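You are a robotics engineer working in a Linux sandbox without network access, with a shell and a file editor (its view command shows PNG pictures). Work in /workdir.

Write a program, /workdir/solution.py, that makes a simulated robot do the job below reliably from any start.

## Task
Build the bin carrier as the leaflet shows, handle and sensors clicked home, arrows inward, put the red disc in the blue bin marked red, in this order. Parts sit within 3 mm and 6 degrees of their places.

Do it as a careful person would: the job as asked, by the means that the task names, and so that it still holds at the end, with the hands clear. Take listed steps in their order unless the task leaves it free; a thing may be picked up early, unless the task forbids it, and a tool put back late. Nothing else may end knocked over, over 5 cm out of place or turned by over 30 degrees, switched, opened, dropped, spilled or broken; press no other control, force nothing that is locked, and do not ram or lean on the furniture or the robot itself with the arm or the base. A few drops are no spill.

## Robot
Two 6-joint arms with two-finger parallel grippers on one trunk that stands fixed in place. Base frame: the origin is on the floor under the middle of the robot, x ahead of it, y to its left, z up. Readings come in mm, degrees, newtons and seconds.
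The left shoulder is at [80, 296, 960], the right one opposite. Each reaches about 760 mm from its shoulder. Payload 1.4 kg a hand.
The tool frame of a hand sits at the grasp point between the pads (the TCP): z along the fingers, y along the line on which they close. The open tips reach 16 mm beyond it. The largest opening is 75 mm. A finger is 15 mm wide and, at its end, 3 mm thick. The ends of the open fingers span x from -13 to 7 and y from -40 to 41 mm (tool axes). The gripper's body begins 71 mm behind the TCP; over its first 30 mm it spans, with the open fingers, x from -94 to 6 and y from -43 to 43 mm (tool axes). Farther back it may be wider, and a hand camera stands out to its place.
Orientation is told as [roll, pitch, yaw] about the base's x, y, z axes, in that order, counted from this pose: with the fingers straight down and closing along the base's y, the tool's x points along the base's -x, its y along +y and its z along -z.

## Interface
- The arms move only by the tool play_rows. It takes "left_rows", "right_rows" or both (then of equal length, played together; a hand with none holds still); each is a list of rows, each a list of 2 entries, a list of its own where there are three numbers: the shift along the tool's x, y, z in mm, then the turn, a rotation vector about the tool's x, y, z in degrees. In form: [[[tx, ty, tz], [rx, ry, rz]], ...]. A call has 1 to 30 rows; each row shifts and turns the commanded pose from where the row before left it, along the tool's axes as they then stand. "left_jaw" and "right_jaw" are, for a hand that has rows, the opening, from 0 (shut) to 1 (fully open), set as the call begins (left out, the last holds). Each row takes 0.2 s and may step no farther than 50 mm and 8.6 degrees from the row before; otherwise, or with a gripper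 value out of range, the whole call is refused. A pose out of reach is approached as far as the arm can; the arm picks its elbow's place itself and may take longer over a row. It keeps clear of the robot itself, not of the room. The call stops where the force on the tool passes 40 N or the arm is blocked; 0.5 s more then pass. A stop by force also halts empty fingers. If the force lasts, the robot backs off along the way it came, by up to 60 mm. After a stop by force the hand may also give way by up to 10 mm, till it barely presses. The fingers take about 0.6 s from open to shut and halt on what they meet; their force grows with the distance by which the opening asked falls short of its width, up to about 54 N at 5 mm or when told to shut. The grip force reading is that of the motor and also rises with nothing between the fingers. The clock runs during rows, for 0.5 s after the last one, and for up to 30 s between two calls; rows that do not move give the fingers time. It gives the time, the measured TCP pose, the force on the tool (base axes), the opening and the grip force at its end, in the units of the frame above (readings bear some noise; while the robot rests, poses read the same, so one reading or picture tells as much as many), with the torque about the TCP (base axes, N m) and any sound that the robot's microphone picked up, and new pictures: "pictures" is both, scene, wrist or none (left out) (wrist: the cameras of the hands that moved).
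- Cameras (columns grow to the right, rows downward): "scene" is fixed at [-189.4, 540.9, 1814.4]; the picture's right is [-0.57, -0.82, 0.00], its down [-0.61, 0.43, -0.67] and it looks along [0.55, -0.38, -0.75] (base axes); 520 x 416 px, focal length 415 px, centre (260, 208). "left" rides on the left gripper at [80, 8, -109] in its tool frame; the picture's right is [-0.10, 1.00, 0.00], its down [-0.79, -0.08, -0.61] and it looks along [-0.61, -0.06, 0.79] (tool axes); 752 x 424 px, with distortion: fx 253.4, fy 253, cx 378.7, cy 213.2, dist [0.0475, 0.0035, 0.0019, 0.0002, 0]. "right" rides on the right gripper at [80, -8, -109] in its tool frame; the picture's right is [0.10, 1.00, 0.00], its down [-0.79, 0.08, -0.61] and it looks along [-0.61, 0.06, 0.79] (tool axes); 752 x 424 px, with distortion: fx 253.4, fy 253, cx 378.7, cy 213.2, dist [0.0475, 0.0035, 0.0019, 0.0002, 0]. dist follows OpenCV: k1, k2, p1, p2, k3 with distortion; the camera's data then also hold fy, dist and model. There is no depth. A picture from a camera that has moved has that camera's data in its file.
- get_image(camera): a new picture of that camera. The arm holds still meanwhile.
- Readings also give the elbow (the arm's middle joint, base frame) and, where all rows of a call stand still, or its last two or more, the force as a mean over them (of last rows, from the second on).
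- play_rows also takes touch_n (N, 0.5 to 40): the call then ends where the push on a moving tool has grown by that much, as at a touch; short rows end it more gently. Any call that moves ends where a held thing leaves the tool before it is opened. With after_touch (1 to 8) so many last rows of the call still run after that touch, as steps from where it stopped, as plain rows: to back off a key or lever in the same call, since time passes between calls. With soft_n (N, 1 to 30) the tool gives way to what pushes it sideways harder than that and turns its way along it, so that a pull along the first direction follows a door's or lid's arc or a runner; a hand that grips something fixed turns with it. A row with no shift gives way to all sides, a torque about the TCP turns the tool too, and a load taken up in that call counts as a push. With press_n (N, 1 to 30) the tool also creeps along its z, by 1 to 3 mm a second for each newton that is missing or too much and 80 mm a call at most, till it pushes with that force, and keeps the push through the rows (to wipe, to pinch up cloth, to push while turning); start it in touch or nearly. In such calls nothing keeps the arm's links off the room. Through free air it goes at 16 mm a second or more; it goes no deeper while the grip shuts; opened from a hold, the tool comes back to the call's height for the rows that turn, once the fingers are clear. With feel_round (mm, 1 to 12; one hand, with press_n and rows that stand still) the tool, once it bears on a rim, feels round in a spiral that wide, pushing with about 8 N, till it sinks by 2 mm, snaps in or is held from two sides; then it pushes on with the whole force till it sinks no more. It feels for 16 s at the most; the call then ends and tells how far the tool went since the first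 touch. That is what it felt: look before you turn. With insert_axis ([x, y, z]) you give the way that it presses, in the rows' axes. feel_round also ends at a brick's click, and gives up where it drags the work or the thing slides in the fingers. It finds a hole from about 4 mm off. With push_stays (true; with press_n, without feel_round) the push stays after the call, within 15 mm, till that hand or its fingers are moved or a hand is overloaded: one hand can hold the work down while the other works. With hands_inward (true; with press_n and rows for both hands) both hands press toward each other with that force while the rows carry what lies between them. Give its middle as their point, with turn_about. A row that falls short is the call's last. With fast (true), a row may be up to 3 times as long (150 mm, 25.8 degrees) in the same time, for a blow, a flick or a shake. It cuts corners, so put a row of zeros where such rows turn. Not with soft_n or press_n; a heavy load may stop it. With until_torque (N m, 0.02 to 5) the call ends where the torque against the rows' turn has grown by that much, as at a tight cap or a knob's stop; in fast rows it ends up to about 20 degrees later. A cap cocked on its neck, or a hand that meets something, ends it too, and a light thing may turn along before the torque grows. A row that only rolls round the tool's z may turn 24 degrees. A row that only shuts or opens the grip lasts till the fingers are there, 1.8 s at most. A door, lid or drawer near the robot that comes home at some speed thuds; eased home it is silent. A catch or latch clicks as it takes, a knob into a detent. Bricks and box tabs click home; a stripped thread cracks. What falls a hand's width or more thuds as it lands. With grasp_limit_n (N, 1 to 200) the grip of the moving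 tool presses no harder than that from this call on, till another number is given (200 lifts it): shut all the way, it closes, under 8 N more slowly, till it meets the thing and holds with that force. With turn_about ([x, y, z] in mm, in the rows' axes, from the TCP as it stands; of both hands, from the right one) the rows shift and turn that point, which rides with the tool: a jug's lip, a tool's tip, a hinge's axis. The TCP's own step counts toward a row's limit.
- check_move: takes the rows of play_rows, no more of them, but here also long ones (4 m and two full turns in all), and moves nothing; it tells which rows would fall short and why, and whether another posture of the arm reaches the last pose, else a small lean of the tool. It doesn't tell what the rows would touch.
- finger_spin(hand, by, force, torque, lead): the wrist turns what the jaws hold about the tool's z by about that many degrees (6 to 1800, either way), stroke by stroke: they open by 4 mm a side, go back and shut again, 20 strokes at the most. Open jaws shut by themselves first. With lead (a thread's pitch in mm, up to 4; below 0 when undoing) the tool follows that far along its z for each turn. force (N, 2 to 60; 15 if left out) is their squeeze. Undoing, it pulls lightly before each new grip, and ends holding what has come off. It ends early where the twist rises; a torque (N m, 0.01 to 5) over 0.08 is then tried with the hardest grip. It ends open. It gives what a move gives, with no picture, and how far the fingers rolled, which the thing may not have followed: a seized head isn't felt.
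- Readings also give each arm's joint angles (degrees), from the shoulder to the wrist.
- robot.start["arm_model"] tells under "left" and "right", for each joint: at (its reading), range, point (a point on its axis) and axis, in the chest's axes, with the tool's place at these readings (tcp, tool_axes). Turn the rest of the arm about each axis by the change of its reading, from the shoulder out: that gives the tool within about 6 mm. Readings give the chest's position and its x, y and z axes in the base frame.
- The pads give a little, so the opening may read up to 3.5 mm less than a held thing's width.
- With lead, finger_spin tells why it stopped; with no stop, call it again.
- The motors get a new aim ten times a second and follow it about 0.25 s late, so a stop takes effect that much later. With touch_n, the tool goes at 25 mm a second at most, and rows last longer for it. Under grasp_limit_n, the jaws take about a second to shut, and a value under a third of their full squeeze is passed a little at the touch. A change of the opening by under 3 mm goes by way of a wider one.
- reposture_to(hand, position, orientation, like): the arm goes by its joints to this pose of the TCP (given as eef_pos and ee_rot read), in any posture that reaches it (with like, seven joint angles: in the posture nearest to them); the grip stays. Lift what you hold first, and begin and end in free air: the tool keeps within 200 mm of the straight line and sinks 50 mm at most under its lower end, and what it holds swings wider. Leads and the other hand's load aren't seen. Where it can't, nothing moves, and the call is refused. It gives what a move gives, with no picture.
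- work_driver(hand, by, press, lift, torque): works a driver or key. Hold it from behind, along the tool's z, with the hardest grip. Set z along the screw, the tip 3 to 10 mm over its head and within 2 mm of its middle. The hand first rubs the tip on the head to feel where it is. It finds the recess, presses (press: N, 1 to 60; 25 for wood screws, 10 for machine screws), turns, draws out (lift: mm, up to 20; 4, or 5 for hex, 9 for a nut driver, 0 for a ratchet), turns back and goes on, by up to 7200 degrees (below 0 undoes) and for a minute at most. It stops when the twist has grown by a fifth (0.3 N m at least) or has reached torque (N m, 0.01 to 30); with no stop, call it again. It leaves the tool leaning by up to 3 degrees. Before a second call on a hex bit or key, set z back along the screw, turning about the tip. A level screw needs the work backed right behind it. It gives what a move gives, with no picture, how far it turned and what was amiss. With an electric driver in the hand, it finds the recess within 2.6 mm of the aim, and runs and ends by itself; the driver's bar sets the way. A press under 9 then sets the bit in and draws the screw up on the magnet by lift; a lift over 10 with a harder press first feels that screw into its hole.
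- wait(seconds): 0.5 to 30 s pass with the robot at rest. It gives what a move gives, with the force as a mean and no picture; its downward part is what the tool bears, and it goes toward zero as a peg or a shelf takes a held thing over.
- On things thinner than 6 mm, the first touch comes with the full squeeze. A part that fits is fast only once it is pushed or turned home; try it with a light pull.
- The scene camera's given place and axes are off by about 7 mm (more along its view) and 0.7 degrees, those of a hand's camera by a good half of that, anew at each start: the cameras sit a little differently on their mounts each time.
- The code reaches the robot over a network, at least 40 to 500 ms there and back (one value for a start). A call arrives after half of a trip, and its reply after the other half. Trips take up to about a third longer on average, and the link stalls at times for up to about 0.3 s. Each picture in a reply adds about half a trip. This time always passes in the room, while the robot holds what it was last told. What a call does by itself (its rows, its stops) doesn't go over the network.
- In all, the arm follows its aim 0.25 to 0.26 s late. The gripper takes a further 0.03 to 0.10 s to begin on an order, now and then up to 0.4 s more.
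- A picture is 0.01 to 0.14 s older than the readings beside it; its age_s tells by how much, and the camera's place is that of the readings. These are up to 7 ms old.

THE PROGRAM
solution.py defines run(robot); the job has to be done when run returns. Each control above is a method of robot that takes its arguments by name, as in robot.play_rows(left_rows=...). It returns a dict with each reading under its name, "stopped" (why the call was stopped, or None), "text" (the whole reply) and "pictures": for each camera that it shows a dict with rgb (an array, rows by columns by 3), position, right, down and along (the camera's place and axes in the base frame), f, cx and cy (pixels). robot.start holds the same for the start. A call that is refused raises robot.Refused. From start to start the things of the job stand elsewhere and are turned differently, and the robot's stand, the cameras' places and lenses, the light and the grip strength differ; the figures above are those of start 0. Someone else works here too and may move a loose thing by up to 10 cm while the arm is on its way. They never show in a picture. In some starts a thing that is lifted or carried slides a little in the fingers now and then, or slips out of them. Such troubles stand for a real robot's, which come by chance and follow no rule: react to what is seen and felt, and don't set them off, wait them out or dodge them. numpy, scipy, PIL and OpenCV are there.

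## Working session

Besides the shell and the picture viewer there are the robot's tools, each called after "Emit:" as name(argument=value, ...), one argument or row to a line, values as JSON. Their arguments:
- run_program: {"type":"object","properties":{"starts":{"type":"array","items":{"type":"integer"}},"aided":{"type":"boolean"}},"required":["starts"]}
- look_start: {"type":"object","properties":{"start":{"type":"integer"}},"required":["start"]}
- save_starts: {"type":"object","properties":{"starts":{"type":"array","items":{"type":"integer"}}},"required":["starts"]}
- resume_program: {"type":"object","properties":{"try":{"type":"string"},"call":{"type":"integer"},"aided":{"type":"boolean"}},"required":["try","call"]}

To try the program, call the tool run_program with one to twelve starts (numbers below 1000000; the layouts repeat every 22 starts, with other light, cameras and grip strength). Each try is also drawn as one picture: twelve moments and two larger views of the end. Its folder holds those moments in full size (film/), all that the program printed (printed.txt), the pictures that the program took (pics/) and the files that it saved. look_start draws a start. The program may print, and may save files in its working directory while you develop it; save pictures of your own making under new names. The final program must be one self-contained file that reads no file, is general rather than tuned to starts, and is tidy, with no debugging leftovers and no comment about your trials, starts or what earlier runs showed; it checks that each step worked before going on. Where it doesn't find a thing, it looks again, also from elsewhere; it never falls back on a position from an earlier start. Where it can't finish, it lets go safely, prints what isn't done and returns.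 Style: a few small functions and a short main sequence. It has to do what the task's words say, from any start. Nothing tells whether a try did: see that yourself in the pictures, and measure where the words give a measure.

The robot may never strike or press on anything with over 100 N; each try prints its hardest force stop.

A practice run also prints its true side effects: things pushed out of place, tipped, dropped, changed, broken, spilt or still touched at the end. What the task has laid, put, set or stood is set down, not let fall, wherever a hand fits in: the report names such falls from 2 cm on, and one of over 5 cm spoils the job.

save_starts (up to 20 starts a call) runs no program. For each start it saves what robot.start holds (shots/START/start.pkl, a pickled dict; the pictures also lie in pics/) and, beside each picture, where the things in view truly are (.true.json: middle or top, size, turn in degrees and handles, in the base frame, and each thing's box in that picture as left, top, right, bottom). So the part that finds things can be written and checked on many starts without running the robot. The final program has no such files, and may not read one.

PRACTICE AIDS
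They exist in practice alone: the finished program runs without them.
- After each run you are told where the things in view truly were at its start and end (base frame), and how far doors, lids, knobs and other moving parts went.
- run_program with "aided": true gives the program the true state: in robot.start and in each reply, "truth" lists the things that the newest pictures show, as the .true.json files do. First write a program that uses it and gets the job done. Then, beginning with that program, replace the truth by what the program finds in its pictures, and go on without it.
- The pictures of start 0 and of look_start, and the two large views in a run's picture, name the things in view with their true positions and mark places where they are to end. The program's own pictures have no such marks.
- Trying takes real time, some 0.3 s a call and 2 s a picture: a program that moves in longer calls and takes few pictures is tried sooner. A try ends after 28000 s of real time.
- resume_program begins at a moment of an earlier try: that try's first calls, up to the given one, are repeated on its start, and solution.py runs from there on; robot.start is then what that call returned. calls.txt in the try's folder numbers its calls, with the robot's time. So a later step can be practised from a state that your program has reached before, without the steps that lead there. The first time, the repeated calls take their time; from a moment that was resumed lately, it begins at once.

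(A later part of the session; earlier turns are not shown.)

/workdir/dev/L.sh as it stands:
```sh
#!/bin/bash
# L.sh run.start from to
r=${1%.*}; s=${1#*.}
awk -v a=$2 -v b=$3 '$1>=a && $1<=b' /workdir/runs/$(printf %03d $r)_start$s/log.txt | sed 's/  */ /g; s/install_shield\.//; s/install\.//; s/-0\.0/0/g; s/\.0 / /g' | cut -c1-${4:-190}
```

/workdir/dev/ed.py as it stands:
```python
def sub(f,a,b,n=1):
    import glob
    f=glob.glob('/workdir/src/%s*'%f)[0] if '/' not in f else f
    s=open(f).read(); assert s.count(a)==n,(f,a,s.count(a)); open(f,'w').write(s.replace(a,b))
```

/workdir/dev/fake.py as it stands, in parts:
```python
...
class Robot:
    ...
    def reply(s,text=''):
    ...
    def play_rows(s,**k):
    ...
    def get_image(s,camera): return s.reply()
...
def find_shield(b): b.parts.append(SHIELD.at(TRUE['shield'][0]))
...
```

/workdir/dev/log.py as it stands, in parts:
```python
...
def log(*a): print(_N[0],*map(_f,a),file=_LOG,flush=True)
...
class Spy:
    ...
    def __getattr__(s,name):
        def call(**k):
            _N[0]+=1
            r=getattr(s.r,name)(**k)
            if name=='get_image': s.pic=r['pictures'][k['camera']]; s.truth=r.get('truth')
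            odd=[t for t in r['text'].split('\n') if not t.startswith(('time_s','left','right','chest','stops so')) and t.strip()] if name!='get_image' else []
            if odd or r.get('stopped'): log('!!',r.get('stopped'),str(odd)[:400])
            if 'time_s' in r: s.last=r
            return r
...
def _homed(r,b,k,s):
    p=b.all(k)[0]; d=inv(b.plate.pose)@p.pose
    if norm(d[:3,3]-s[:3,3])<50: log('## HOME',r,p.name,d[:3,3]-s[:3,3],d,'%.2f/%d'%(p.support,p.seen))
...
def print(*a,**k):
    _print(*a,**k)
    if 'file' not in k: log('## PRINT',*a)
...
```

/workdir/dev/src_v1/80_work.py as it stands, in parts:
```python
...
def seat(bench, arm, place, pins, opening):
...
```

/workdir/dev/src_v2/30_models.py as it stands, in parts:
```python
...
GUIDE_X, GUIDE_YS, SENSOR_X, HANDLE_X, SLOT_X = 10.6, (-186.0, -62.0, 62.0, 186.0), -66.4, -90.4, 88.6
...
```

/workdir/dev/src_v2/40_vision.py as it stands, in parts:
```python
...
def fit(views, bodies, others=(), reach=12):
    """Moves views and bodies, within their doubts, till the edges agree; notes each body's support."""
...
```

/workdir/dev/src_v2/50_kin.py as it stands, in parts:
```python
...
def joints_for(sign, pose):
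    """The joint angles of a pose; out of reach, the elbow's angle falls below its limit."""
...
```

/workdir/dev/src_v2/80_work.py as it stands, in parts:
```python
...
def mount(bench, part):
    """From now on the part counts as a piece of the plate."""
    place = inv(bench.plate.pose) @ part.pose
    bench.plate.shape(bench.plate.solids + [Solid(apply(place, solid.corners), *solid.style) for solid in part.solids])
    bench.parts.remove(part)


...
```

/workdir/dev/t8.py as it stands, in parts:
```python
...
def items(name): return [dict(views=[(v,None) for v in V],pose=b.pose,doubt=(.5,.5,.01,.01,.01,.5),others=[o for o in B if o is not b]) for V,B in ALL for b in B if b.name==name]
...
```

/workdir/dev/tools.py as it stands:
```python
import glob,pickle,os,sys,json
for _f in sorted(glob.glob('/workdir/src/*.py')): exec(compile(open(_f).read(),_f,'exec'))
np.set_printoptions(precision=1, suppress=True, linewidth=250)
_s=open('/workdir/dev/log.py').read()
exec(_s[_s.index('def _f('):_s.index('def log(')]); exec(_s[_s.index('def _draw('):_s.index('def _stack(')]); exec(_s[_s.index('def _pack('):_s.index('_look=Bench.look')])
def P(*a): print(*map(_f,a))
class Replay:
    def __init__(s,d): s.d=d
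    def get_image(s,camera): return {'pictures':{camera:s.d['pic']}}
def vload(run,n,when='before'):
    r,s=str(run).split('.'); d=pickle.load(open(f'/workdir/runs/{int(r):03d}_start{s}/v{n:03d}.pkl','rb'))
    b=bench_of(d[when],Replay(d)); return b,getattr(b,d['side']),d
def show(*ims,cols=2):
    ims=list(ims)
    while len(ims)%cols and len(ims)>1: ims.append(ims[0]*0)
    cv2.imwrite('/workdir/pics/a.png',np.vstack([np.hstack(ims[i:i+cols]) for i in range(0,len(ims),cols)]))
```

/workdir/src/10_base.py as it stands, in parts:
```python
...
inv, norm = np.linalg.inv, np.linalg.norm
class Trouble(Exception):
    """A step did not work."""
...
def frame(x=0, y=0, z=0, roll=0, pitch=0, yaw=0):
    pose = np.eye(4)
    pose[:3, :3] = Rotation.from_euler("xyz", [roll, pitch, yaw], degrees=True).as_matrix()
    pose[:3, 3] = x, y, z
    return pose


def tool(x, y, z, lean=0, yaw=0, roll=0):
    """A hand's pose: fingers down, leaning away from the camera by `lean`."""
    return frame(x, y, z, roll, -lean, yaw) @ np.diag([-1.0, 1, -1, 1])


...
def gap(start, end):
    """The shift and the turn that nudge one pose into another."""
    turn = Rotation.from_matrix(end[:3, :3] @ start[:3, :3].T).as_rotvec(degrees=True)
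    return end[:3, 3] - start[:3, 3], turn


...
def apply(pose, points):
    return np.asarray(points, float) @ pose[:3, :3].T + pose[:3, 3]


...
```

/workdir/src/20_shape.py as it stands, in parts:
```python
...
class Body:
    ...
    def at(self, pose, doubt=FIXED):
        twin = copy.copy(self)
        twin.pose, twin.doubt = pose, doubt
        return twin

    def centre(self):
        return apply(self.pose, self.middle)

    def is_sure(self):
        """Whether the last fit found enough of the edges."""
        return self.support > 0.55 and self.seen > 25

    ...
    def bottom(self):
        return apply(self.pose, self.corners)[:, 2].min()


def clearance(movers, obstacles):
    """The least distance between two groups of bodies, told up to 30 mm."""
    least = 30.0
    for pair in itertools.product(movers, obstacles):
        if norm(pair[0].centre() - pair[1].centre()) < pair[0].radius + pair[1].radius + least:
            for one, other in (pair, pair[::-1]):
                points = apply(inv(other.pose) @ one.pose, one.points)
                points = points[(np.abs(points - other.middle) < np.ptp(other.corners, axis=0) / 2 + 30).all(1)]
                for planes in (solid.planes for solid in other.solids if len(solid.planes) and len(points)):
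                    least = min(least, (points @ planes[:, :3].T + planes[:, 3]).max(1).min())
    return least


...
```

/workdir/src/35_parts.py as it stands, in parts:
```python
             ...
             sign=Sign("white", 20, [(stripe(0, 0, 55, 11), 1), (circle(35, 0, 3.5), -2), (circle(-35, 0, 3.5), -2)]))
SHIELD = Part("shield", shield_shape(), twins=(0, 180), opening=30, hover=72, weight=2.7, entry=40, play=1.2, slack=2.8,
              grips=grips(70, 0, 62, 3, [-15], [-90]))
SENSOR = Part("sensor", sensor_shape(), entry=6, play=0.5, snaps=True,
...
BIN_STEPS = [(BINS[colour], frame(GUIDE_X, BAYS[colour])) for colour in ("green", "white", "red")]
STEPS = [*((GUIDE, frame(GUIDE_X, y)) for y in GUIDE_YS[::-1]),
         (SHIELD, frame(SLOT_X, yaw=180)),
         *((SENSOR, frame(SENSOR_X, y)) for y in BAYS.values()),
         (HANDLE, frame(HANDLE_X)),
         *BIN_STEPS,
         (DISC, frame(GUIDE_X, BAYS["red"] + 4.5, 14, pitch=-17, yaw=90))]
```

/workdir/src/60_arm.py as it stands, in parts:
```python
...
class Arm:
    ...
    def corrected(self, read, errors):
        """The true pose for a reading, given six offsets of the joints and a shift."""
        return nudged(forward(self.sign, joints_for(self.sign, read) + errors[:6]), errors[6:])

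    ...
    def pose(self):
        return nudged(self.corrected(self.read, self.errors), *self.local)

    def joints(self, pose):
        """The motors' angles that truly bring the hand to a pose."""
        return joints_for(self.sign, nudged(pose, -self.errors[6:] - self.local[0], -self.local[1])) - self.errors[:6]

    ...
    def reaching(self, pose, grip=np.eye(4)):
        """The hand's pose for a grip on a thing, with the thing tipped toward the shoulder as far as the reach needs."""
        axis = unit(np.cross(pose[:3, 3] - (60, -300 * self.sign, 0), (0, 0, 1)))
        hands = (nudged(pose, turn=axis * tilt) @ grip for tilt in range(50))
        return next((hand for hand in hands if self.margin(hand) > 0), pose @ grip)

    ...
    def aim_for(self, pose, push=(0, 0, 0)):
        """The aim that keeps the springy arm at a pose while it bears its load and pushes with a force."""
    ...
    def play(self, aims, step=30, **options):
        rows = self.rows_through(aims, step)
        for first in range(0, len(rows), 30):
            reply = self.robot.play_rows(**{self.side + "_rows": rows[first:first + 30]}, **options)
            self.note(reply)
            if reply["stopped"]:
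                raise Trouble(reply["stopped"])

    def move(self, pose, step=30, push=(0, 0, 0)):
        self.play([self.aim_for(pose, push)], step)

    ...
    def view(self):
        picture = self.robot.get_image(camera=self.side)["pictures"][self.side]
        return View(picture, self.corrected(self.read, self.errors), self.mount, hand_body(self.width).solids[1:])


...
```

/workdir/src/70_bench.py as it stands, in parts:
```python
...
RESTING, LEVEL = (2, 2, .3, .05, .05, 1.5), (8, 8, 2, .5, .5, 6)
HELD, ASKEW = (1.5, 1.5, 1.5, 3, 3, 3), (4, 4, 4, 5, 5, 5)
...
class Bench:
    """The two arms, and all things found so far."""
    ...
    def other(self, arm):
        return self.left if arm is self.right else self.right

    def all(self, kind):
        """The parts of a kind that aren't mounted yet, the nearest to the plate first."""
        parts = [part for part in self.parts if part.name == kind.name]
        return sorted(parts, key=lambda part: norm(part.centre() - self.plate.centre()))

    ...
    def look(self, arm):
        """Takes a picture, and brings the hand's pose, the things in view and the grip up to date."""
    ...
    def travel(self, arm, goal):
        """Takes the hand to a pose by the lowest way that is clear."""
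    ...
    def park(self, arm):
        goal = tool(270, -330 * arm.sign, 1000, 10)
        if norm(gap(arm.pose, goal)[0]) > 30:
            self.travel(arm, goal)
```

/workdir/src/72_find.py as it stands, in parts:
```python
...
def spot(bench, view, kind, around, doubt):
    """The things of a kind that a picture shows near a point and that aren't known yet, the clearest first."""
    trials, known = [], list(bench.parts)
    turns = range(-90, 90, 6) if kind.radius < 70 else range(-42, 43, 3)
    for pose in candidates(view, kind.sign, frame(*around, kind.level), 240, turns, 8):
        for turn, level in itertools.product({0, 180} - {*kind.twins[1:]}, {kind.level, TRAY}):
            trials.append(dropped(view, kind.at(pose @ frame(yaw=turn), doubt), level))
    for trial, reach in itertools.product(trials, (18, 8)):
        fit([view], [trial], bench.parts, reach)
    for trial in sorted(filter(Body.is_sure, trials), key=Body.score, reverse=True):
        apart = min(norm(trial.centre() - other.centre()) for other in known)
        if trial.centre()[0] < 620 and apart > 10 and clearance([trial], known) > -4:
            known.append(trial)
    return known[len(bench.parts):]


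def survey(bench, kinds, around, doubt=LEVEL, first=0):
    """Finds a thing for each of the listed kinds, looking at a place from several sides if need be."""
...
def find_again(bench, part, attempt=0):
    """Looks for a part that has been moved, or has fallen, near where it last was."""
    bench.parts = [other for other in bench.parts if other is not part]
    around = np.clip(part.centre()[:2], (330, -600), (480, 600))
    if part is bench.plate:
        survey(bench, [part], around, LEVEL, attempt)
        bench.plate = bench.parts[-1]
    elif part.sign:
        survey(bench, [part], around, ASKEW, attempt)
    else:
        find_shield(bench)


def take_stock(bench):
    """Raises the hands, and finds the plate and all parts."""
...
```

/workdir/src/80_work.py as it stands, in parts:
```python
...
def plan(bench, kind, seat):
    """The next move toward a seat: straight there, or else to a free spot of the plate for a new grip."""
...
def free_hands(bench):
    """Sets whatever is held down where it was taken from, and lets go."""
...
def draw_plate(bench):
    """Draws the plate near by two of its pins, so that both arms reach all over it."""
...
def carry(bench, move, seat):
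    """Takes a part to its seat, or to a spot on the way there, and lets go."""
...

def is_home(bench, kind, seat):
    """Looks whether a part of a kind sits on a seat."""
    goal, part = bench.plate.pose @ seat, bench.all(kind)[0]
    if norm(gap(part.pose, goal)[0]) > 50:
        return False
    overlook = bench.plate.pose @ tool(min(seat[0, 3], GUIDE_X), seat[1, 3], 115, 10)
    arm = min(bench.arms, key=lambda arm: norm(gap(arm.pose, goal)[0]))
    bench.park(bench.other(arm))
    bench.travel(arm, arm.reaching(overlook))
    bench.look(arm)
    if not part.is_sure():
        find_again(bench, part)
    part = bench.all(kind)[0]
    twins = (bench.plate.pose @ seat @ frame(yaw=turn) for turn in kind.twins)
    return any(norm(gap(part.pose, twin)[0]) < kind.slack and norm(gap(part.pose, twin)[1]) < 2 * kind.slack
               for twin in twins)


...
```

View /workdir/pics/a.png

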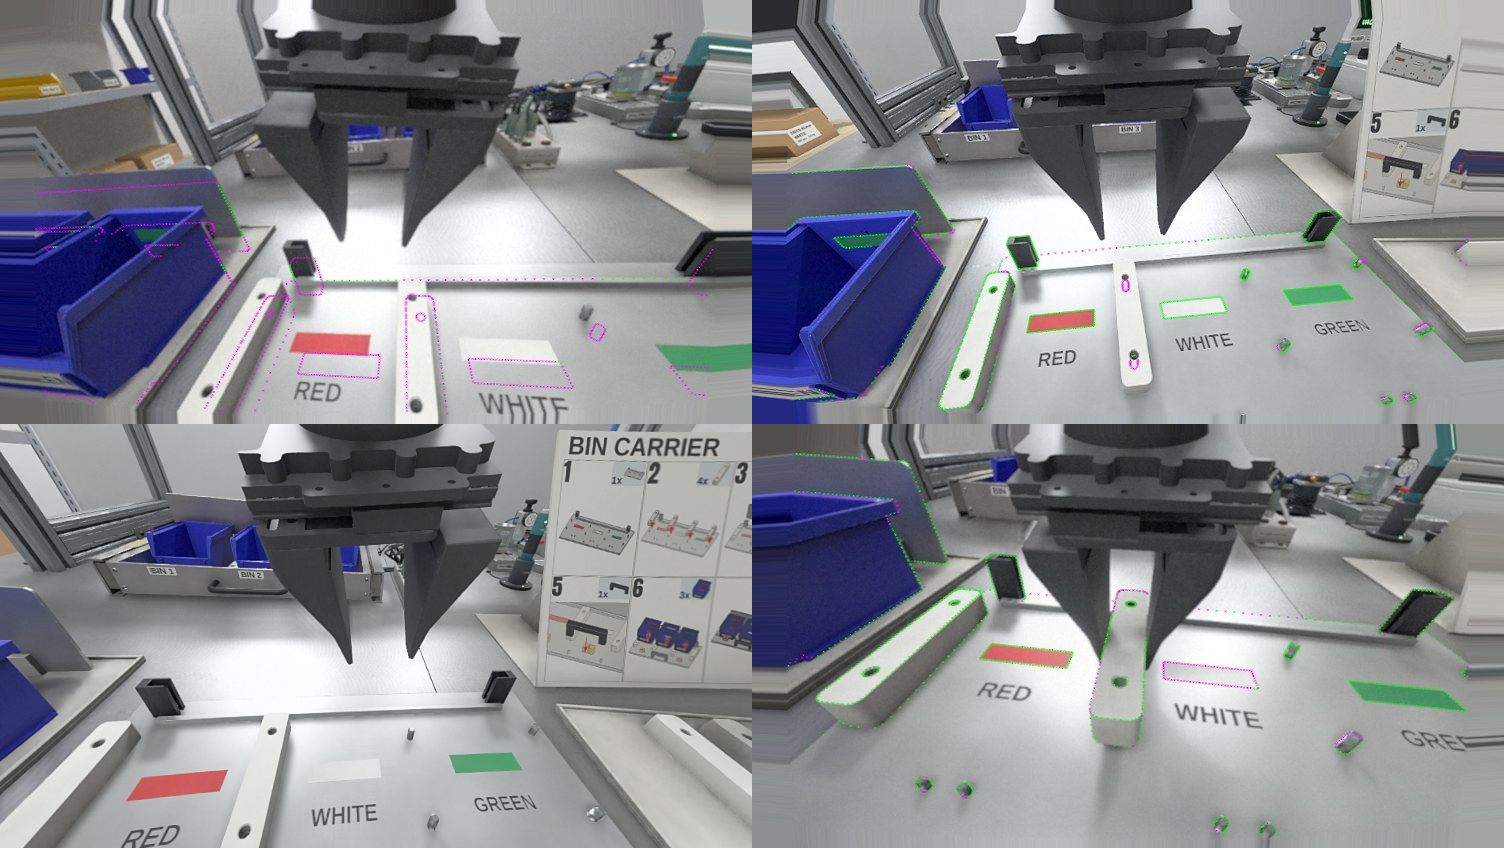

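```bash
cd /workdir && dev/L.sh 16.7 156 159 400; sed -n '157,160p' runs/016_start7/calls.txt | cut -c1-400; cat > dev/t3.py <<'E'
exec(open('/workdir/dev/tools.py').read())
b,arm,d=vload('16.7',158)
P(arm.read,arm.aim,arm.pose,joints_for(1,arm.read),joints_for(1,arm.aim),arm.errors)
P({k:v for k,v in d['pic'].items() if k!='rgb'})
T=d['truth']; T=T['things'] if isinstance(T,dict) else T
for t in T:
    if 'plate' in t['name'] or 'guide' in t['name']: print(t)
P(b.plate.pose)
E
python3 dev/t3.py
```

```text
156 carry.release.move r <402 41.4 911.3 0.4 -15.5 0.4> w 33.6 F [-4.9 -4.2 -1.8]
157 is_home.travel r <433.4 64.2 978.8 9.4 -20 -2.1> w 33.6 F [-0.3 -0.8 -1.7]
158 look r local [-3.4 -2.5 -1.9 -0.3 -0.2 0.6] pl:0.12/63 gu:0.31/50 G:0.03/19 W:0.13/12 sh:0.24/36
159 survey.park.travel r <270.6 -328.2 1000.4 -0.9 -10.1 -0.2> w 33.6 F [1.2 0.1 0.6]
157 221.8 s play_rows
158 221.9 s get_image
159 227.7 s play_rows
160 231.9 s play_rows
<437.9 75.6 983.2 14.9 -17.9 -5.6> <412.6 52.3 979.9 9.5 -12.5 -4.0> <433.4 64.2 978.8 9.4 -20.0 -2.1> [42.3 58.0 17.9 81.1 92.8 45.0] [42.1 55.2 22.7 86.6 92.2 44.8] [0.4 0.1 -0.0 2.0 4.1 -2.5 -1.1 4.5 1.9]
{'position': array([ 326.7,   50.8, 1054.9]), 'right': array([-0.1,  1. ,  0.2]), 'down': array([ 0.6, -0.1,  0.8]), 'along': array([ 0.8,  0.2, -0.5]), 'f': 253.4, 'cx': 378.7, 'cy': 213.2, 'fy': 253.0, 'dist': array([0., 0., 0., 0., 0.]), 'model': 'radial', 'age_s': 0.048}
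{'name': 'carrier plate', 'centre': [405.0, -15.0, 876.0], 'size': [400.0, 204.0, 52.0], 'yaw': -89.0, 'tilt': 0, 'foot_top_z': [850.0, 902.0]}
{'name': 'bin guide', 'centre': [412.0, 171.0, 872.0], 'size': [22.0, 110.0, 20.0], 'yaw': -89.0, 'tilt': 0, 'foot_top_z': [862.0, 882.0]}
{'name': 'bin guide', 'centre': [408.0, -335.0, 866.0], 'size': [22.0, 110.0, 20.0], 'yaw': -96.0, 'tilt': 0, 'foot_top_z': [856.0, 876.0]}
{'name': 'bin guide', 'centre': [403.0, -386.0, 866.0], 'size': [22.0, 110.0, 20.0], 'yaw': -96.0, 'tilt': 0, 'foot_top_z': [856.0, 876.0]}
{'name': 'bin guide', 'centre': [415.0, 47.0, 872.0], 'size': [22.0, 110.0, 20.0], 'yaw': -89.0, 'tilt': 0, 'foot_top_z': [862.0, 882.0]}
<397.9 -21.8 861.8 -0.1 0.0 0.4>
```

```bash
cd /workdir && cat > dev/t3.py <<'E'
exec(open('/workdir/dev/tools.py').read())
for run in ['16.7','16.2','16.5']:
  r,s=run.split('.'); L=[]
  for f in sorted(glob.glob(f'/workdir/runs/{int(r):03d}_start{s}/v*.pkl')):
    n=int(f[-7:-4])
    b,arm,d=vload(run,n)
    c=apply(inv(arm.read),d['pic']['position'])
    L.append((n,arm.side,c,np.concatenate(gap(arm.aim,arm.read)),joints_for(arm.sign,arm.aim)))
  for side in ('left','right'):
    m=np.median([l[2] for l in L if l[1]==side],axis=0)
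    for l in L:
      if l[1]==side and (norm(l[2]-m)>0.7 or norm(l[3][:3])>12): P(run,l[0],side,l[2]-m,l[3],l[4])
E
python3 dev/t3.py
```

```text
16.7 158 right [0.5 -0.9 1.0] [25.3 23.3 3.3 4.7 -5.8 -0.2] [42.1 55.2 22.7 86.6 92.2 44.8]
16.2 38 left [0.4 0.6 0.3] [-0.1 -2.4 -2.6 0.0 0.3 -0.4] [16.2 44.0 58.4 61.5 95.3 8.9]
16.2 100 left [0.6 -0.2 0.4] [-0.8 2.2 1.5 0.4 0.2 0.1] [21.0 19.2 98.5 49.3 95.7 18.0]
16.2 184 left [-1.2 -0.4 -0.1] [0.5 2.0 1.0 -0.2 0.1 0.1] [2.7 53.9 29.2 86.4 108.9 -82.6]
16.2 196 left [-0.2 0.1 0.0] [19.4 -5.8 -4.3 -1.0 -2.9 -3.7] [2.1 54.4 42.7 87.5 108.3 -80.2]
16.2 202 left [-1.7 -0.1 0.1] [4.7 -6.8 -15.8 -2.3 0.7 -0.8] [2.4 54.2 40.0 86.2 110.2 -83.5]
16.2 205 left [-0.9 -0.1 0.1] [4.4 -6.1 -16.4 -2.5 1.1 -0.8] [2.7 52.2 41.5 85.4 110.4 -83.4]
16.2 208 left [0.0 -0.1 0.2] [2.7 -6.1 -17.0 -2.4 1.3 -0.6] [2.9 50.4 42.8 84.5 110.7 -83.7]
16.2 210 left [-0.8 -0.0 -0.1] [-0.1 -5.7 -10.8 -2.5 0.7 -0.3] [2.9 52.2 38.6 87.3 110.7 -84.0]
16.2 212 left [-0.5 -0.1 0.5] [-0.1 -5.4 -16.5 -2.4 1.9 -0.1] [3.1 49.0 42.5 85.9 110.7 -83.1]
16.2 214 left [-0.0 -0.3 0.2] [0.5 -7.6 -17.3 -2.4 2.3 -0.4] [4.3 43.0 41.1 86.2 113.9 -83.2]
16.2 221 left [-0.5 0.5 -0.1] [-3.3 5.6 -12.3 2.7 1.5 0.1] [21.1 46.8 41.8 85.4 75.7 108.8]
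16.2 228 left [-0.7 0.6 0.2] [-1.2 6.9 -17.8 3.0 1.8 0.1] [21.3 41.0 56.0 74.9 74.8 110.1]
16.2 362 left [-0.0 0.5 -0.6] [-3.7 0.5 -4.1 0.7 0.8 -0.4] [53.0 54.5 29.3 76.5 115.3 46.3]
16.2 124 right [0.7 0.7 0.1] [-2.3 -1.6 -0.7 -0.2 0.8 0.5] [45.9 50.0 50.1 69.4 101.4 42.4]
16.2 222 right [0.6 -0.5 0.2] [-0.2 -0.4 0.4 -0.1 0.6 0.4] [28.4 -11.1 111.9 34.3 92.9 0.1]
16.2 339 right [0.3 -1.1 -0.2] [0.5 0.4 1.9 0.0 0.4 0.1] [46.5 20.1 94.8 53.7 75.2 -44.6]
16.2 446 right [-0.0 -0.6 0.8] [2.2 -0.2 -0.3 0.5 0.3 0.4] [46.9 62.1 21.8 77.5 71.2 -42.5]
16.2 455 right [0.3 -0.6 0.2] [1.3 1.8 0.2 0.1 0.4 0.5] [49.0 53.1 28.8 72.8 96.7 45.9]
16.2 496 right [0.8 0.7 -0.4] [3.1 1.1 -2.5 0.1 0.8 0.3] [38.3 46.4 39.3 85.3 96.6 35.6]
16.2 499 right [-0.9 -0.8 0.1] [-0.0 3.8 -6.4 -0.3 1.2 0.7] [45.6 45.1 42.3 78.5 103.7 42.0]
16.2 624 right [-0.2 -0.2 0.7] [1.8 3.5 -5.6 -0.2 0.9 0.6] [45.5 45.1 42.5 78.1 103.2 40.5]
16.2 684 right [0.8 0.3 -0.2] [4.5 1.0 -7.0 -0.4 0.8 -0.0] [38.2 46.4 38.5 86.1 95.6 35.5]
16.2 687 right [-0.1 -0.3 -1.7] [1.7 1.2 -9.7 -0.6 1.5 0.6] [45.5 45.4 41.9 78.4 103.2 40.8]
16.2 706 right [0.1 0.9 -0.9] [2.6 0.1 -10.5 -0.8 1.7 0.6] [45.5 41.8 53.7 69.6 103.8 42.0]
16.2 731 right [-0.5 -0.8 -0.3] [0.9 1.9 -10.0 -0.9 1.2 0.8] [45.4 44.5 45.5 75.7 103.3 40.9]
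16.2 757 right [0.4 0.8 0.2] [-0.4 -0.2 -6.4 -0.4 1.0 0.4] [48.2 34.5 64.8 58.9 111.4 41.4]
16.5 91 left [-0.4 0.0 -1.0] [-1.9 1.4 -6.1 0.6 0.6 -0.0] [44.2 43.0 60.8 66.7 101.8 45.3]
16.5 188 left [0.0 0.2 0.2] [13.8 -6.2 -5.0 -3.3 -4.1 0.9] [3.3 53.5 44.3 87.5 110.6 -88.8]
16.5 190 left [0.4 0.2 -0.3] [-0.6 -5.8 -12.6 -2.6 0.9 0.2] [3.1 53.2 41.7 85.4 110.4 -88.2]
16.5 192 left [0.7 0.0 -0.0] [-0.9 -6.2 -14.3 -2.7 1.4 0.1] [3.1 53.1 39.9 86.7 110.6 -88.1]
16.5 195 left [-0.2 -0.0 -0.6] [-0.6 -4.6 -17.3 -2.9 1.3 0.3] [3.4 49.6 43.5 84.6 111.3 -88.2]
16.5 197 left [0.8 0.1 -0.0] [-1.3 -5.7 -14.3 -2.7 1.4 0.1] [3.4 49.5 42.0 85.6 111.0 -88.1]
16.5 200 left [-0.1 0.1 0.6] [-2.1 -4.4 -17.4 -2.5 2.0 0.1] [3.9 47.4 43.8 84.5 111.5 -87.7]
16.5 202 left [0.2 0.6 0.1] [-1.8 -5.1 -17.5 -2.7 2.0 -0.0] [3.8 46.2 43.6 85.1 111.8 -87.9]
16.5 204 left [0.0 0.2 0.2] [-1.8 -4.7 -17.7 -2.4 2.5 -0.2] [4.6 39.7 44.4 85.2 113.7 -87.4]
16.5 211 left [0.0 -0.5 -0.3] [-3.1 6.7 -11.6 2.7 1.4 0.2] [21.5 44.4 43.7 85.5 75.5 113.6]
16.5 218 left [-0.3 -0.6 -0.1] [-0.6 8.0 -19.2 3.3 1.2 -0.0] [21.8 39.6 58.0 75.0 74.6 114.4]
16.5 344 left [0.1 0.9 0.2] [-2.8 -1.0 -6.0 0.1 1.2 -0.1] [-8.5 3.2 109.8 37.5 86.5 -7.6]
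16.5 353 left [-0.7 0.6 0.5] [-2.1 0.6 -7.0 0.9 0.9 -0.2] [54.0 47.0 46.7 66.3 115.7 51.9]
16.5 373 left [-0.2 -0.8 0.2] [-1.8 1.4 -5.9 -0.1 0.7 0.2] [-27.0 22.8 83.3 57.3 82.6 -26.5]
16.5 212 right [0.7 0.1 -0.7] [-2.4 -1.2 -0.5 -0.1 -0.1 0.2] [27.6 -10.9 111.8 36.7 92.7 1.8]
16.5 239 right [-0.9 1.1 0.0] [-2.7 1.2 -7.2 0.4 0.5 -0.1] [-32.4 24.3 93.2 48.3 80.6 -31.9]
16.5 431 right [-0.6 -0.6 1.0] [-2.6 -1.2 -6.4 -0.5 0.6 0.0] [50.2 39.1 57.7 63.5 113.1 46.7]
16.5 467 right [1.0 0.1 0.6] [-1.5 -1.0 -4.6 -0.6 0.3 -0.2] [50.1 40.0 55.5 65.4 112.1 46.8]
16.5 488 right [0.4 -0.3 0.8] [-1.0 1.4 0.8 0.1 -0.2 -0.2] [47.6 55.2 25.0 78.4 96.8 47.7]
16.5 491 right [-0.6 0.2 0.3] [-3.4 1.2 2.2 -0.1 -0.4 -0.4] [-38.3 45.1 45.7 82.5 87.6 -10.4]
16.5 501 right [-0.9 0.3 -1.6] [-2.8 1.7 -0.4 0.1 -0.0 -0.5] [46.3 62.6 21.8 81.7 70.9 -40.9]
16.5 561 right [-0.5 0.5 -0.6] [-3.3 -0.2 -8.3 -0.2 0.8 -0.1] [32.4 21.3 83.7 60.1 102.0 30.9]
16.5 584 right [0.9 0.1 0.3] [-1.5 1.6 -5.1 -0.0 0.2 -0.1] [48.3 33.6 63.6 64.0 112.2 43.9]
16.5 593 right [-0.6 -0.6 -0.3] [-2.0 1.0 -8.5 0.0 0.6 -0.2] [48.2 32.6 67.9 59.6 112.6 44.0]
16.5 614 right [0.4 0.2 0.5] [-1.1 0.4 -3.6 0.4 0.5 -0.1] [47.7 34.1 63.0 64.3 112.0 43.9]
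16.5 641 right [-0.8 -0.6 0.6] [-2.9 0.7 -0.2 0.2 -0.8 -0.3] [37.7 45.6 40.4 87.2 96.2 37.1]
16.5 654 right [0.8 0.3 0.0] [-1.9 -3.9 -10.7 -0.7 0.8 -0.3] [50.6 39.1 57.2 64.5 113.3 47.3]
16.5 669 right [-0.5 -1.0 0.6] [-2.0 1.2 -2.7 -0.0 -0.4 -0.1] [47.8 55.3 24.7 78.6 97.6 47.7]
```

```bash
cd /workdir && cat > dev/t3.py <<'E'
exec(open('/workdir/dev/tools.py').read())
b,arm,d=vload('16.7',158)
v=arm.view(); told=v.pose; P(told, arm.local, arm.corrected(arm.aim,arm.errors))
for st in (arm.pose,told,arm.corrected(arm.aim,arm.errors)):
  v.pose=st
  for k in range(3):
    v.doubt=(10,10,10,3,3,3); pl=b.plate.at(b.plate.pose); fit([v],[pl],b.parts[1:],24)
  P(v.pose,'%.2f/%d'%(pl.support,pl.seen),np.concatenate(gap(told,v.pose)))
b,arm,d=vload('16.7',146,'after')
goal=arm.reaching(b.plate.pose@tool(GUIDE_X,62,115,10)); P(goal,arm.joints(goal),arm.aim_for(goal))
E
python3 dev/t3.py
```

```text
<436.8 66.7 980.7 9.7 -19.8 -2.8> [[-3.4 -2.5 -1.9] [-0.3 -0.2 0.6]] <411.4 42.9 978.6 4.5 -14.1 -1.1>
<426.3 59.6 966.5 8.5 -19.3 -1.8> 0.88/432 [-10.5 -7.1 -14.3 -1.1 0.5 0.6]
<426.3 59.6 966.5 8.5 -19.3 -1.8> 0.88/432 [-10.5 -7.1 -14.3 -1.1 0.5 0.6]
<426.2 59.6 966.5 8.5 -19.4 -1.8> 0.92/430 [-10.6 -7.0 -14.2 -1.1 0.5 0.6]
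<408.0 40.4 976.7 4.2 -14.3 -0.5> [42.1 55.2 22.7 86.6 92.2 44.8] <412.6 52.3 979.9 9.5 -12.5 -4.0>
```

```bash
cd /workdir && cat dev/ed.py dev/mk.sh dev/fake.py; cat > solution.py <<'E'
def run(robot):
    r = robot.get_image(camera="left")
    print(list(r.keys()), r["text"][:300])
    r = robot.play_rows(left_rows=[[[0,0,0],[0,0,0]]], pictures="wrist")
    print(list(r["pictures"].keys()), r["time_s"])
E
```

```text
def sub(f,a,b,n=1):
    import glob
    f=glob.glob('/workdir/src/%s*'%f)[0] if '/' not in f else f
    s=open(f).read(); assert s.count(a)==n,(f,a,s.count(a)); open(f,'w').write(s.replace(a,b))
#!/bin/bash
# usage: mk.sh [dev files...]  -> solution.py = src/* + dev files
cd /workdir; cat src/*.py "$@" > solution.py; python3 -m py_compile solution.py
# offline dry run: ideal arms, perfect vision
import glob,os,sys,json
os.makedirs('/tmp/fake',exist_ok=True); os.chdir('/tmp/fake')
for f in sorted(glob.glob('/workdir/src/*.py')): exec(compile(open(f).read(),f,'exec'))
S=int(sys.argv[1]); T={}
for f in glob.glob(f'/workdir/shots/{S}/pics/*.true.json'):
    for t in json.load(open(f))['things']:
        if 'centre' in t: T[(t['name'],tuple(t['centre']))]=t
def tp(n,z,dy=90): return sorted([frame(*t['centre'][:2],z,yaw=t['yaw']+dy) for k,t in T.items() if k[0]==n],key=lambda p:p[1,3])
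TRUE={'guide':tp('bin guide',856),'sensor':tp('bin sensor',856),'handle':tp('pull handle',856),'disc':tp('red disc',888),'shield':tp('splash shield',856)}
TRUE.update({c+' bin':[p] for c,p in zip(('green','white','red'),tp('carrier bin',856))})
def sag(a,p): return forward(a.sign,2*joints_for(a.sign,p)-joints_for(a.sign,a.aim_for(p)))
class Robot:
    class Refused(Exception): pass
    def __init__(s):
        s.p={'left':tool(299,244,884),'right':tool(259,-592,884)}; s.w={'left':75,'right':75}; s.t=0; s.start=s.reply(); s.want=5.5; s.pic=None
    def reply(s,text=''):
        r=dict(stopped=None,text=text,pictures={'left':None,'right':None},time_s=s.t)
        for k,p in s.p.items():
            if _B[0]:
                a=getattr(_B[0],k)
                if a.held:
                    p=sag(a,p)
                    low=a.held.at(p@inv(a.grip)).bottom()
                    if low<845: p=a.read; r['text']='heard: snap'
            r[k+'_eef_pos']=p[:3,3]; r[k+'_ee_rot']=Rotation.from_matrix(p[:3,:3]@np.diag([-1,1,-1])).as_euler('xyz',degrees=True); r[k+'_gripper_width']=s.w[k]; r[k+'_ft_force']=[0,0,0]
        return r
    def play_rows(s,**k):
        for side in s.p:
            if side+'_jaw' in k: s.w[side]=k[side+'_jaw']*75 or s.want
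            worst=30
            for t,r in k.get(side+'_rows',[]):
                assert norm(t)<=50 and norm(r)<=8.6
                s.p[side]=s.p[side]@nudged(np.eye(4),t,r); s.t+=.2
                b=_B[0]; a=getattr(b,side)
                if 'travel' in _stack():
                    p=sag(a,s.p[side])
                    worst=min(worst,clearance(a.bodies(p),b.obstacles(a)))
            if worst<6: log('## CLOSE',worst)
        s.t+=.6
        return s.reply()
    def get_image(s,camera): return s.reply()
Arm.find_mount=lambda s,p:np.eye(4)
def _lk(s,arm,*a,**k):
    for p in s.parts: p.seen,p.support=99,1
Bench.look=_lk
def calibrate(s): s.plate=PLATE.at(tp('carrier plate',DECK)[0]); s.parts.append(s.plate)
spot=lambda s,v,kind,*a:[kind.at(p) for p in TRUE[kind.name]]
def fit(v,bs,*a,**k):
    for b in bs: b.seen,b.support=99,1
def find_shield(b): b.parts.append(SHIELD.at(TRUE['shield'][0]))
_sl=slide_plate
def slide_plate(b,g,goal):
    b.plate.pose=goal@frame(float(sys.argv[2]) if len(sys.argv)>2 else 10)
    for a in g: a.move(b.plate.pose@g[a])
exec(open('/workdir/dev/log.py').read())
Bench.look=_lk
_p=pinch
def pinch(b,a,p,g,*r): R.want=g.width; return _p(b,a,p,g,*r)
R=Robot(); run(R); _print('time',R.t,'calls',_N[0],'cpu',time.process_time())
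```

Emit:
run_program(
  starts=[0],
  aided=true,
)

```text
start 0: the program ran to its end; ended at 1 s after 2 calls; force stops 0; side effects: none; picture: runs/017_start0/film.png
truly, at the start (base frame, mm): carrier plate middle [512.0, -5.0, 876.0], turned -90.0 degrees; bin guide middle [407.0, -293.0, 866.0], turned -88.0 degrees; bin guide middle [409.0, -345.0, 866.0], turned -88.0 degrees; bin guide middle [411.0, -397.0, 866.0], turned -88.0 degrees; bin guide middle [413.0, -449.0, 866.0], turned -88.0 degrees; splash shield middle [552.0, 432.0, 906.0], turned -90.0 degrees; carrier bin middle [434.0, 569.0, 895.0], turned -90.0 degrees; carrier bin middle [435.0, 432.0, 895.0], turned -90.0 degrees; carrier bin middle [435.0, 295.0, 895.0], turned -90.0 degrees; bin sensor middle [369.0, -508.0, 865.0], turned -88.0 degrees; bin sensor middle [415.0, -506.0, 865.0], turned -88.0 degrees; bin sensor middle [461.0, -505.0, 865.0], turned -88.0 degrees; pull handle middle [419.0, -626.0, 876.0], turned 2.0 degrees; red disc middle [417.0, -570.0, 890.0], turned 92.0 degrees; blue bin marked red top [442.0, 569.0, 859.0], turned -90.0 degrees; guide parts tray middle [413.0, -458.0, 869.0], turned -88.0 degrees
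truly, at the end (base frame, mm): carrier plate middle [512.0, -5.0, 876.0], turned -90.0 degrees; bin guide middle [407.0, -293.0, 866.0], turned -88.0 degrees; bin guide middle [409.0, -345.0, 866.0], turned -88.0 degrees; bin guide middle [411.0, -397.0, 866.0], turned -88.0 degrees; bin guide middle [413.0, -449.0, 866.0], turned -88.0 degrees; splash shield middle [552.0, 432.0, 906.0], turned -90.0 degrees; carrier bin middle [434.0, 569.0, 895.0], turned -90.0 degrees; carrier bin middle [435.0, 432.0, 895.0], turned -90.0 degrees; carrier bin middle [435.0, 295.0, 895.0], turned -90.0 degrees; bin sensor middle [369.0, -508.0, 865.0], turned -88.0 degrees; bin sensor middle [415.0, -506.0, 865.0], turned -88.0 degrees; bin sensor middle [461.0, -505.0, 865.0], turned -88.0 degrees; pull handle middle [419.0, -626.0, 876.0], turned 2.0 degrees; red disc middle [417.0, -570.0, 890.0], turned 92.0 degrees; blue bin marked red top [442.0, 569.0, 859.0], turned -90.0 degrees; guide parts tray middle [413.0, -458.0, 869.0], turned -88.0 degrees
['stopped', 'text', 'taken', 'truth', 'pictures'] taken
['left'] 1.2
```

```bash
cd /workdir && cp -r src dev/src_v3 && cat > dev/e.py <<'E'
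exec(open('/workdir/dev/ed.py').read())
sub('60','''            if reply["stopped"]:
                raise Trouble(reply["stopped"])

    def move''','''            if reply["stopped"]:
                raise Trouble(reply["stopped"])
        return reply

    def move''')
sub('60','''        picture = self.robot.get_image(camera=self.side)["pictures"][self.side]
''','''        """A picture from the hand, taken after a moment of rest."""
        picture = self.play([self.aim], pictures="wrist")["pictures"][self.side]
''')
sub('20','''        return apply(self.pose, self.corners)[:, 2].min()
''','''        return apply(self.pose, self.corners)[:, 2].min()

    def distance(self, points):
        """How near some points come, told up to 30 mm; inside the body it is below 0."""
        points = apply(inv(self.pose), points)
        points = points[(np.abs(points - self.middle) < np.ptp(self.corners, axis=0) / 2 + 30).all(1)]
        hulls = [solid.planes for solid in self.solids if len(solid.planes) and len(points)]
        return min([30.0] + [(points @ planes[:, :3].T + planes[:, 3]).max(1).min() for planes in hulls])
''')
s=open('/workdir/src/20_shape.py').read()
a=s.index('    for pair in itertools.product(movers'); b=s.index('    return least')
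s=s[:a]+'''    for one, other in itertools.product(movers, obstacles):
        if norm(one.centre() - other.centre()) < one.radius + other.radius + least:
            least = min(least, *(a.distance(apply(b.pose, b.points)) for a, b in [(one, other), (other, one)]))
'''+s[b:]
open('/workdir/src/20_shape.py','w').write(s)
sub('72','''        apart = min(norm(trial.centre() - other.centre()) for other in known)
        if trial.centre()[0] < 620 and apart > 10 and clearance([trial], known) > -4:
''','''        centre = trial.centre()
        if centre[0] < 620 and all(norm(centre - one.centre()) > 10 and one.distance([centre]) > -2 for one in known):
''')
sub('72','''    bench.parts = [other for other in bench.parts if other is not part]
    around = np.clip(part.centre()[:2], (330, -600), (480, 600))
    if part is bench.plate:
        survey(bench, [part], around, LEVEL, attempt)
        bench.plate = bench.parts[-1]
    elif part.sign:
        survey(bench, [part], around, ASKEW, attempt)
    else:
        find_shield(bench)
''','''    around = np.clip(part.centre()[:2], (330, -600), (480, 600))
    bench.parts.remove(part)
    try:
        if part.sign:
            survey(bench, [part], around, LEVEL if part is bench.plate else ASKEW, attempt)
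        else:
            find_shield(bench)
        vars(part).update(vars(bench.parts.pop()))
    finally:
        bench.parts.append(part)
''')
sub('35','''play=1.2, slack=2.8,
              grips=''','''play=1.2, slack=2.8,
              loose=True, grips=''')
s=open('/workdir/src/80_work.py').read()
a=s.index('def is_home(')
s=s[:a]+'''def is_home(bench, part, seat):
    """Looks whether a part sits on a seat."""
    goal = bench.plate.pose @ seat
    if norm(gap(part.pose, goal)[0]) > 50:
        return False
    arm = min(bench.arms, key=lambda arm: norm(gap(arm.pose, goal)[0]))
    bench.park(bench.other(arm))
    bench.travel(arm, arm.reaching(bench.plate.pose @ tool(-50, seat[1, 3], 115, 10)))
    bench.look(arm)
    if not part.is_sure():
        find_again(bench, part)
    gaps = (gap(part.pose, bench.plate.pose @ seat @ frame(yaw=turn)) for turn in part.twins)
    return any(norm(shift) < part.slack and norm(turn) < 2 * part.slack for shift, turn in gaps)


def install(bench, kind, seat):
    """Carries a part of a kind to a seat till it is seen to sit there."""
    part, lost = bench.all(kind)[0], False
    for attempt in range(10):
        try:
            if lost:
                free_hands(bench)
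                find_again(bench, part, attempt - 1)
            if is_home(bench, part, seat):
                return part.loose or bench.mount(part)
            move = plan(bench, kind, seat)
            part, lost = move.part, False
            carry(bench, move, seat)
        except Trouble as trouble:
            print("Trying again:", trouble)
            lost = True
    raise Trouble(f"the {kind.name} could not be put in its place")


def run(robot):
    bench, steps = Bench(robot), list(STEPS)
    try:
        take_stock(bench)
        draw_plate(bench)
        while steps:
            install(bench, *steps[0])
            steps.pop(0)
        for step in BIN_STEPS:
            install(bench, *step)
    except (Trouble, robot.Refused) as trouble:
        print(f"Stopped: {trouble}. Not done:", ", ".join(kind.name for kind, _ in steps) or "the bins' last check")
    with contextlib.suppress(Trouble, robot.Refused):
        free_hands(bench)
        for arm in bench.arms:
            bench.park(arm)
'''
open('/workdir/src/80_work.py','w').write(s)
sub('dev/log.py',"if name=='get_image': s.pic=r['pictures'][k['camera']]; s.truth=r.get('truth')","if k.get('pictures')=='wrist': s.pic=next(iter(r['pictures'].values())); s.truth=r.get('truth')")
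sub('dev/log.py',"p=b.all(k)[0]; d=","p=k; d=")
sub('dev/tools.py',"    def get_image(s,camera): return {'pictures':{camera:s.d['pic']}}\n","Arm.play=lambda a,*_,**k:{'pictures':{a.side:a.robot.d['pic']}}\n")
E
python3 dev/e.py && dev/mk.sh dev/log.py && python3 dev/fake.py 3 && grep "##" /tmp/fake/log.txt | cut -c1-150 | tail -20
```

```text
time 456.39999999999014 calls 265 cpu 12.13941475
135 ## HOME True shield [0.0 0.0 0.0] <88.6 0.0 0.0 0.0 0.0 180.0> 1.00/99
135 ## PLAN t=216 cpu=5 3.0 right sensor [<-5.0 0.0 21.0 0.0 -20.0 0.0> 30] <388.0 -487.0 856.0 0.0 0.0 1.0> <-66.4 124.0 0.0 0.0 0.0 0.0>
151 ## HOME True sensor [0.0 0.0 0.0] <-66.4 124.0 0.0 0.0 0.0 0.0> 1.00/99
151 ## PLAN t=245 cpu=6 3.0 right sensor [<-5.0 0.0 21.0 0.0 -10.0 0.0> 30] <434.0 -486.0 856.0 0.0 0.0 1.0> <-66.4 0.0 0.0 0.0 0.0 0.0>
165 ## HOME True sensor [0.0 0.0 0.0] <-66.4 0.0 0.0 0.0 0.0 0.0> 1.00/99
165 ## PLAN t=270 cpu=7 3.0 right sensor [<-5.0 0.0 21.0 0.0 -10.0 0.0> 30] <342.0 -487.0 856.0 0.0 0.0 1.0> <-66.4 -124.0 0.0 0.0 0.0 0.0>
179 ## HOME True sensor [0.0 0.0 0.0] <-66.4 -124.0 0.0 0.0 0.0 0.0> 1.00/99
179 ## PLAN t=293 cpu=7 3.0 right handle [<-0.0 -8.0 39.0 0.0 -20.0 90.0> 16] <390.0 -607.0 856.0 0.0 0.0 -89.0> <-90.4 0.0 0.0 0.0 0.0 0.0>
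194 ## HOME True handle [0.0 0.0 0.0] <-90.4 0.0 0.0 0.0 0.0 0.0> 1.00/99
194 ## PLAN t=323 cpu=8 3.0 left green bin [<-10.0 47.5 70.0 0.0 -30.0 0.0> 10] <434.0 297.0 856.0 0.0 0.0 1.0> <10.6 -124.0 0.0 0.0 0.0 0.0>
213 ## HOME True green bin [0.0 0.0 0.0] <10.6 -124.0 0.0 0.0 0.0 0.0> 1.00/99
213 ## PLAN t=355 cpu=9 3.0 left white bin [<-10.0 47.5 70.0 0.0 -20.0 0.0> 10] <433.0 434.0 856.0 0.0 0.0 1.0> <10.6 0.0 0.0 0.0 0.0 0.0>
230 ## HOME True white bin [0.0 0.0 0.0] <10.6 0.0 0.0 0.0 0.0 0.0> 1.00/99
230 ## PLAN t=384 cpu=10 3.0 left red bin [<-10.0 47.5 70.0 0.0 -20.0 0.0> 10] <432.0 571.0 856.0 0.0 0.0 1.0> <10.6 124.0 0.0 0.0 0.0 0.0>
247 ## HOME True red bin [0.0 0.0 0.0] <10.6 124.0 0.0 0.0 0.0 0.0> 1.00/99
247 ## PLAN t=413 cpu=11 3.0 right disc [<-3.6 0.0 16.0 0.0 -10.0 0.0> 39] <389.0 -551.0 888.0 0.0 0.0 1.0> <10.6 128.5 14.0 0.0 -17.0 90.0>
261 ## HOME True disc [0.0 0.0 0.0] <10.6 128.5 14.0 0.0 -17.0 90.0> 1.00/99
262 ## HOME True green bin [0.0 0.0 0.0] <10.6 -124.0 0.0 0.0 0.0 0.0> 1.00/99
263 ## HOME True white bin [0.0 0.0 0.0] <10.6 0.0 0.0 0.0 0.0 0.0> 1.00/99
264 ## HOME True red bin [0.0 0.0 0.0] <10.6 124.0 0.0 0.0 0.0 0.0> 1.00/99
```

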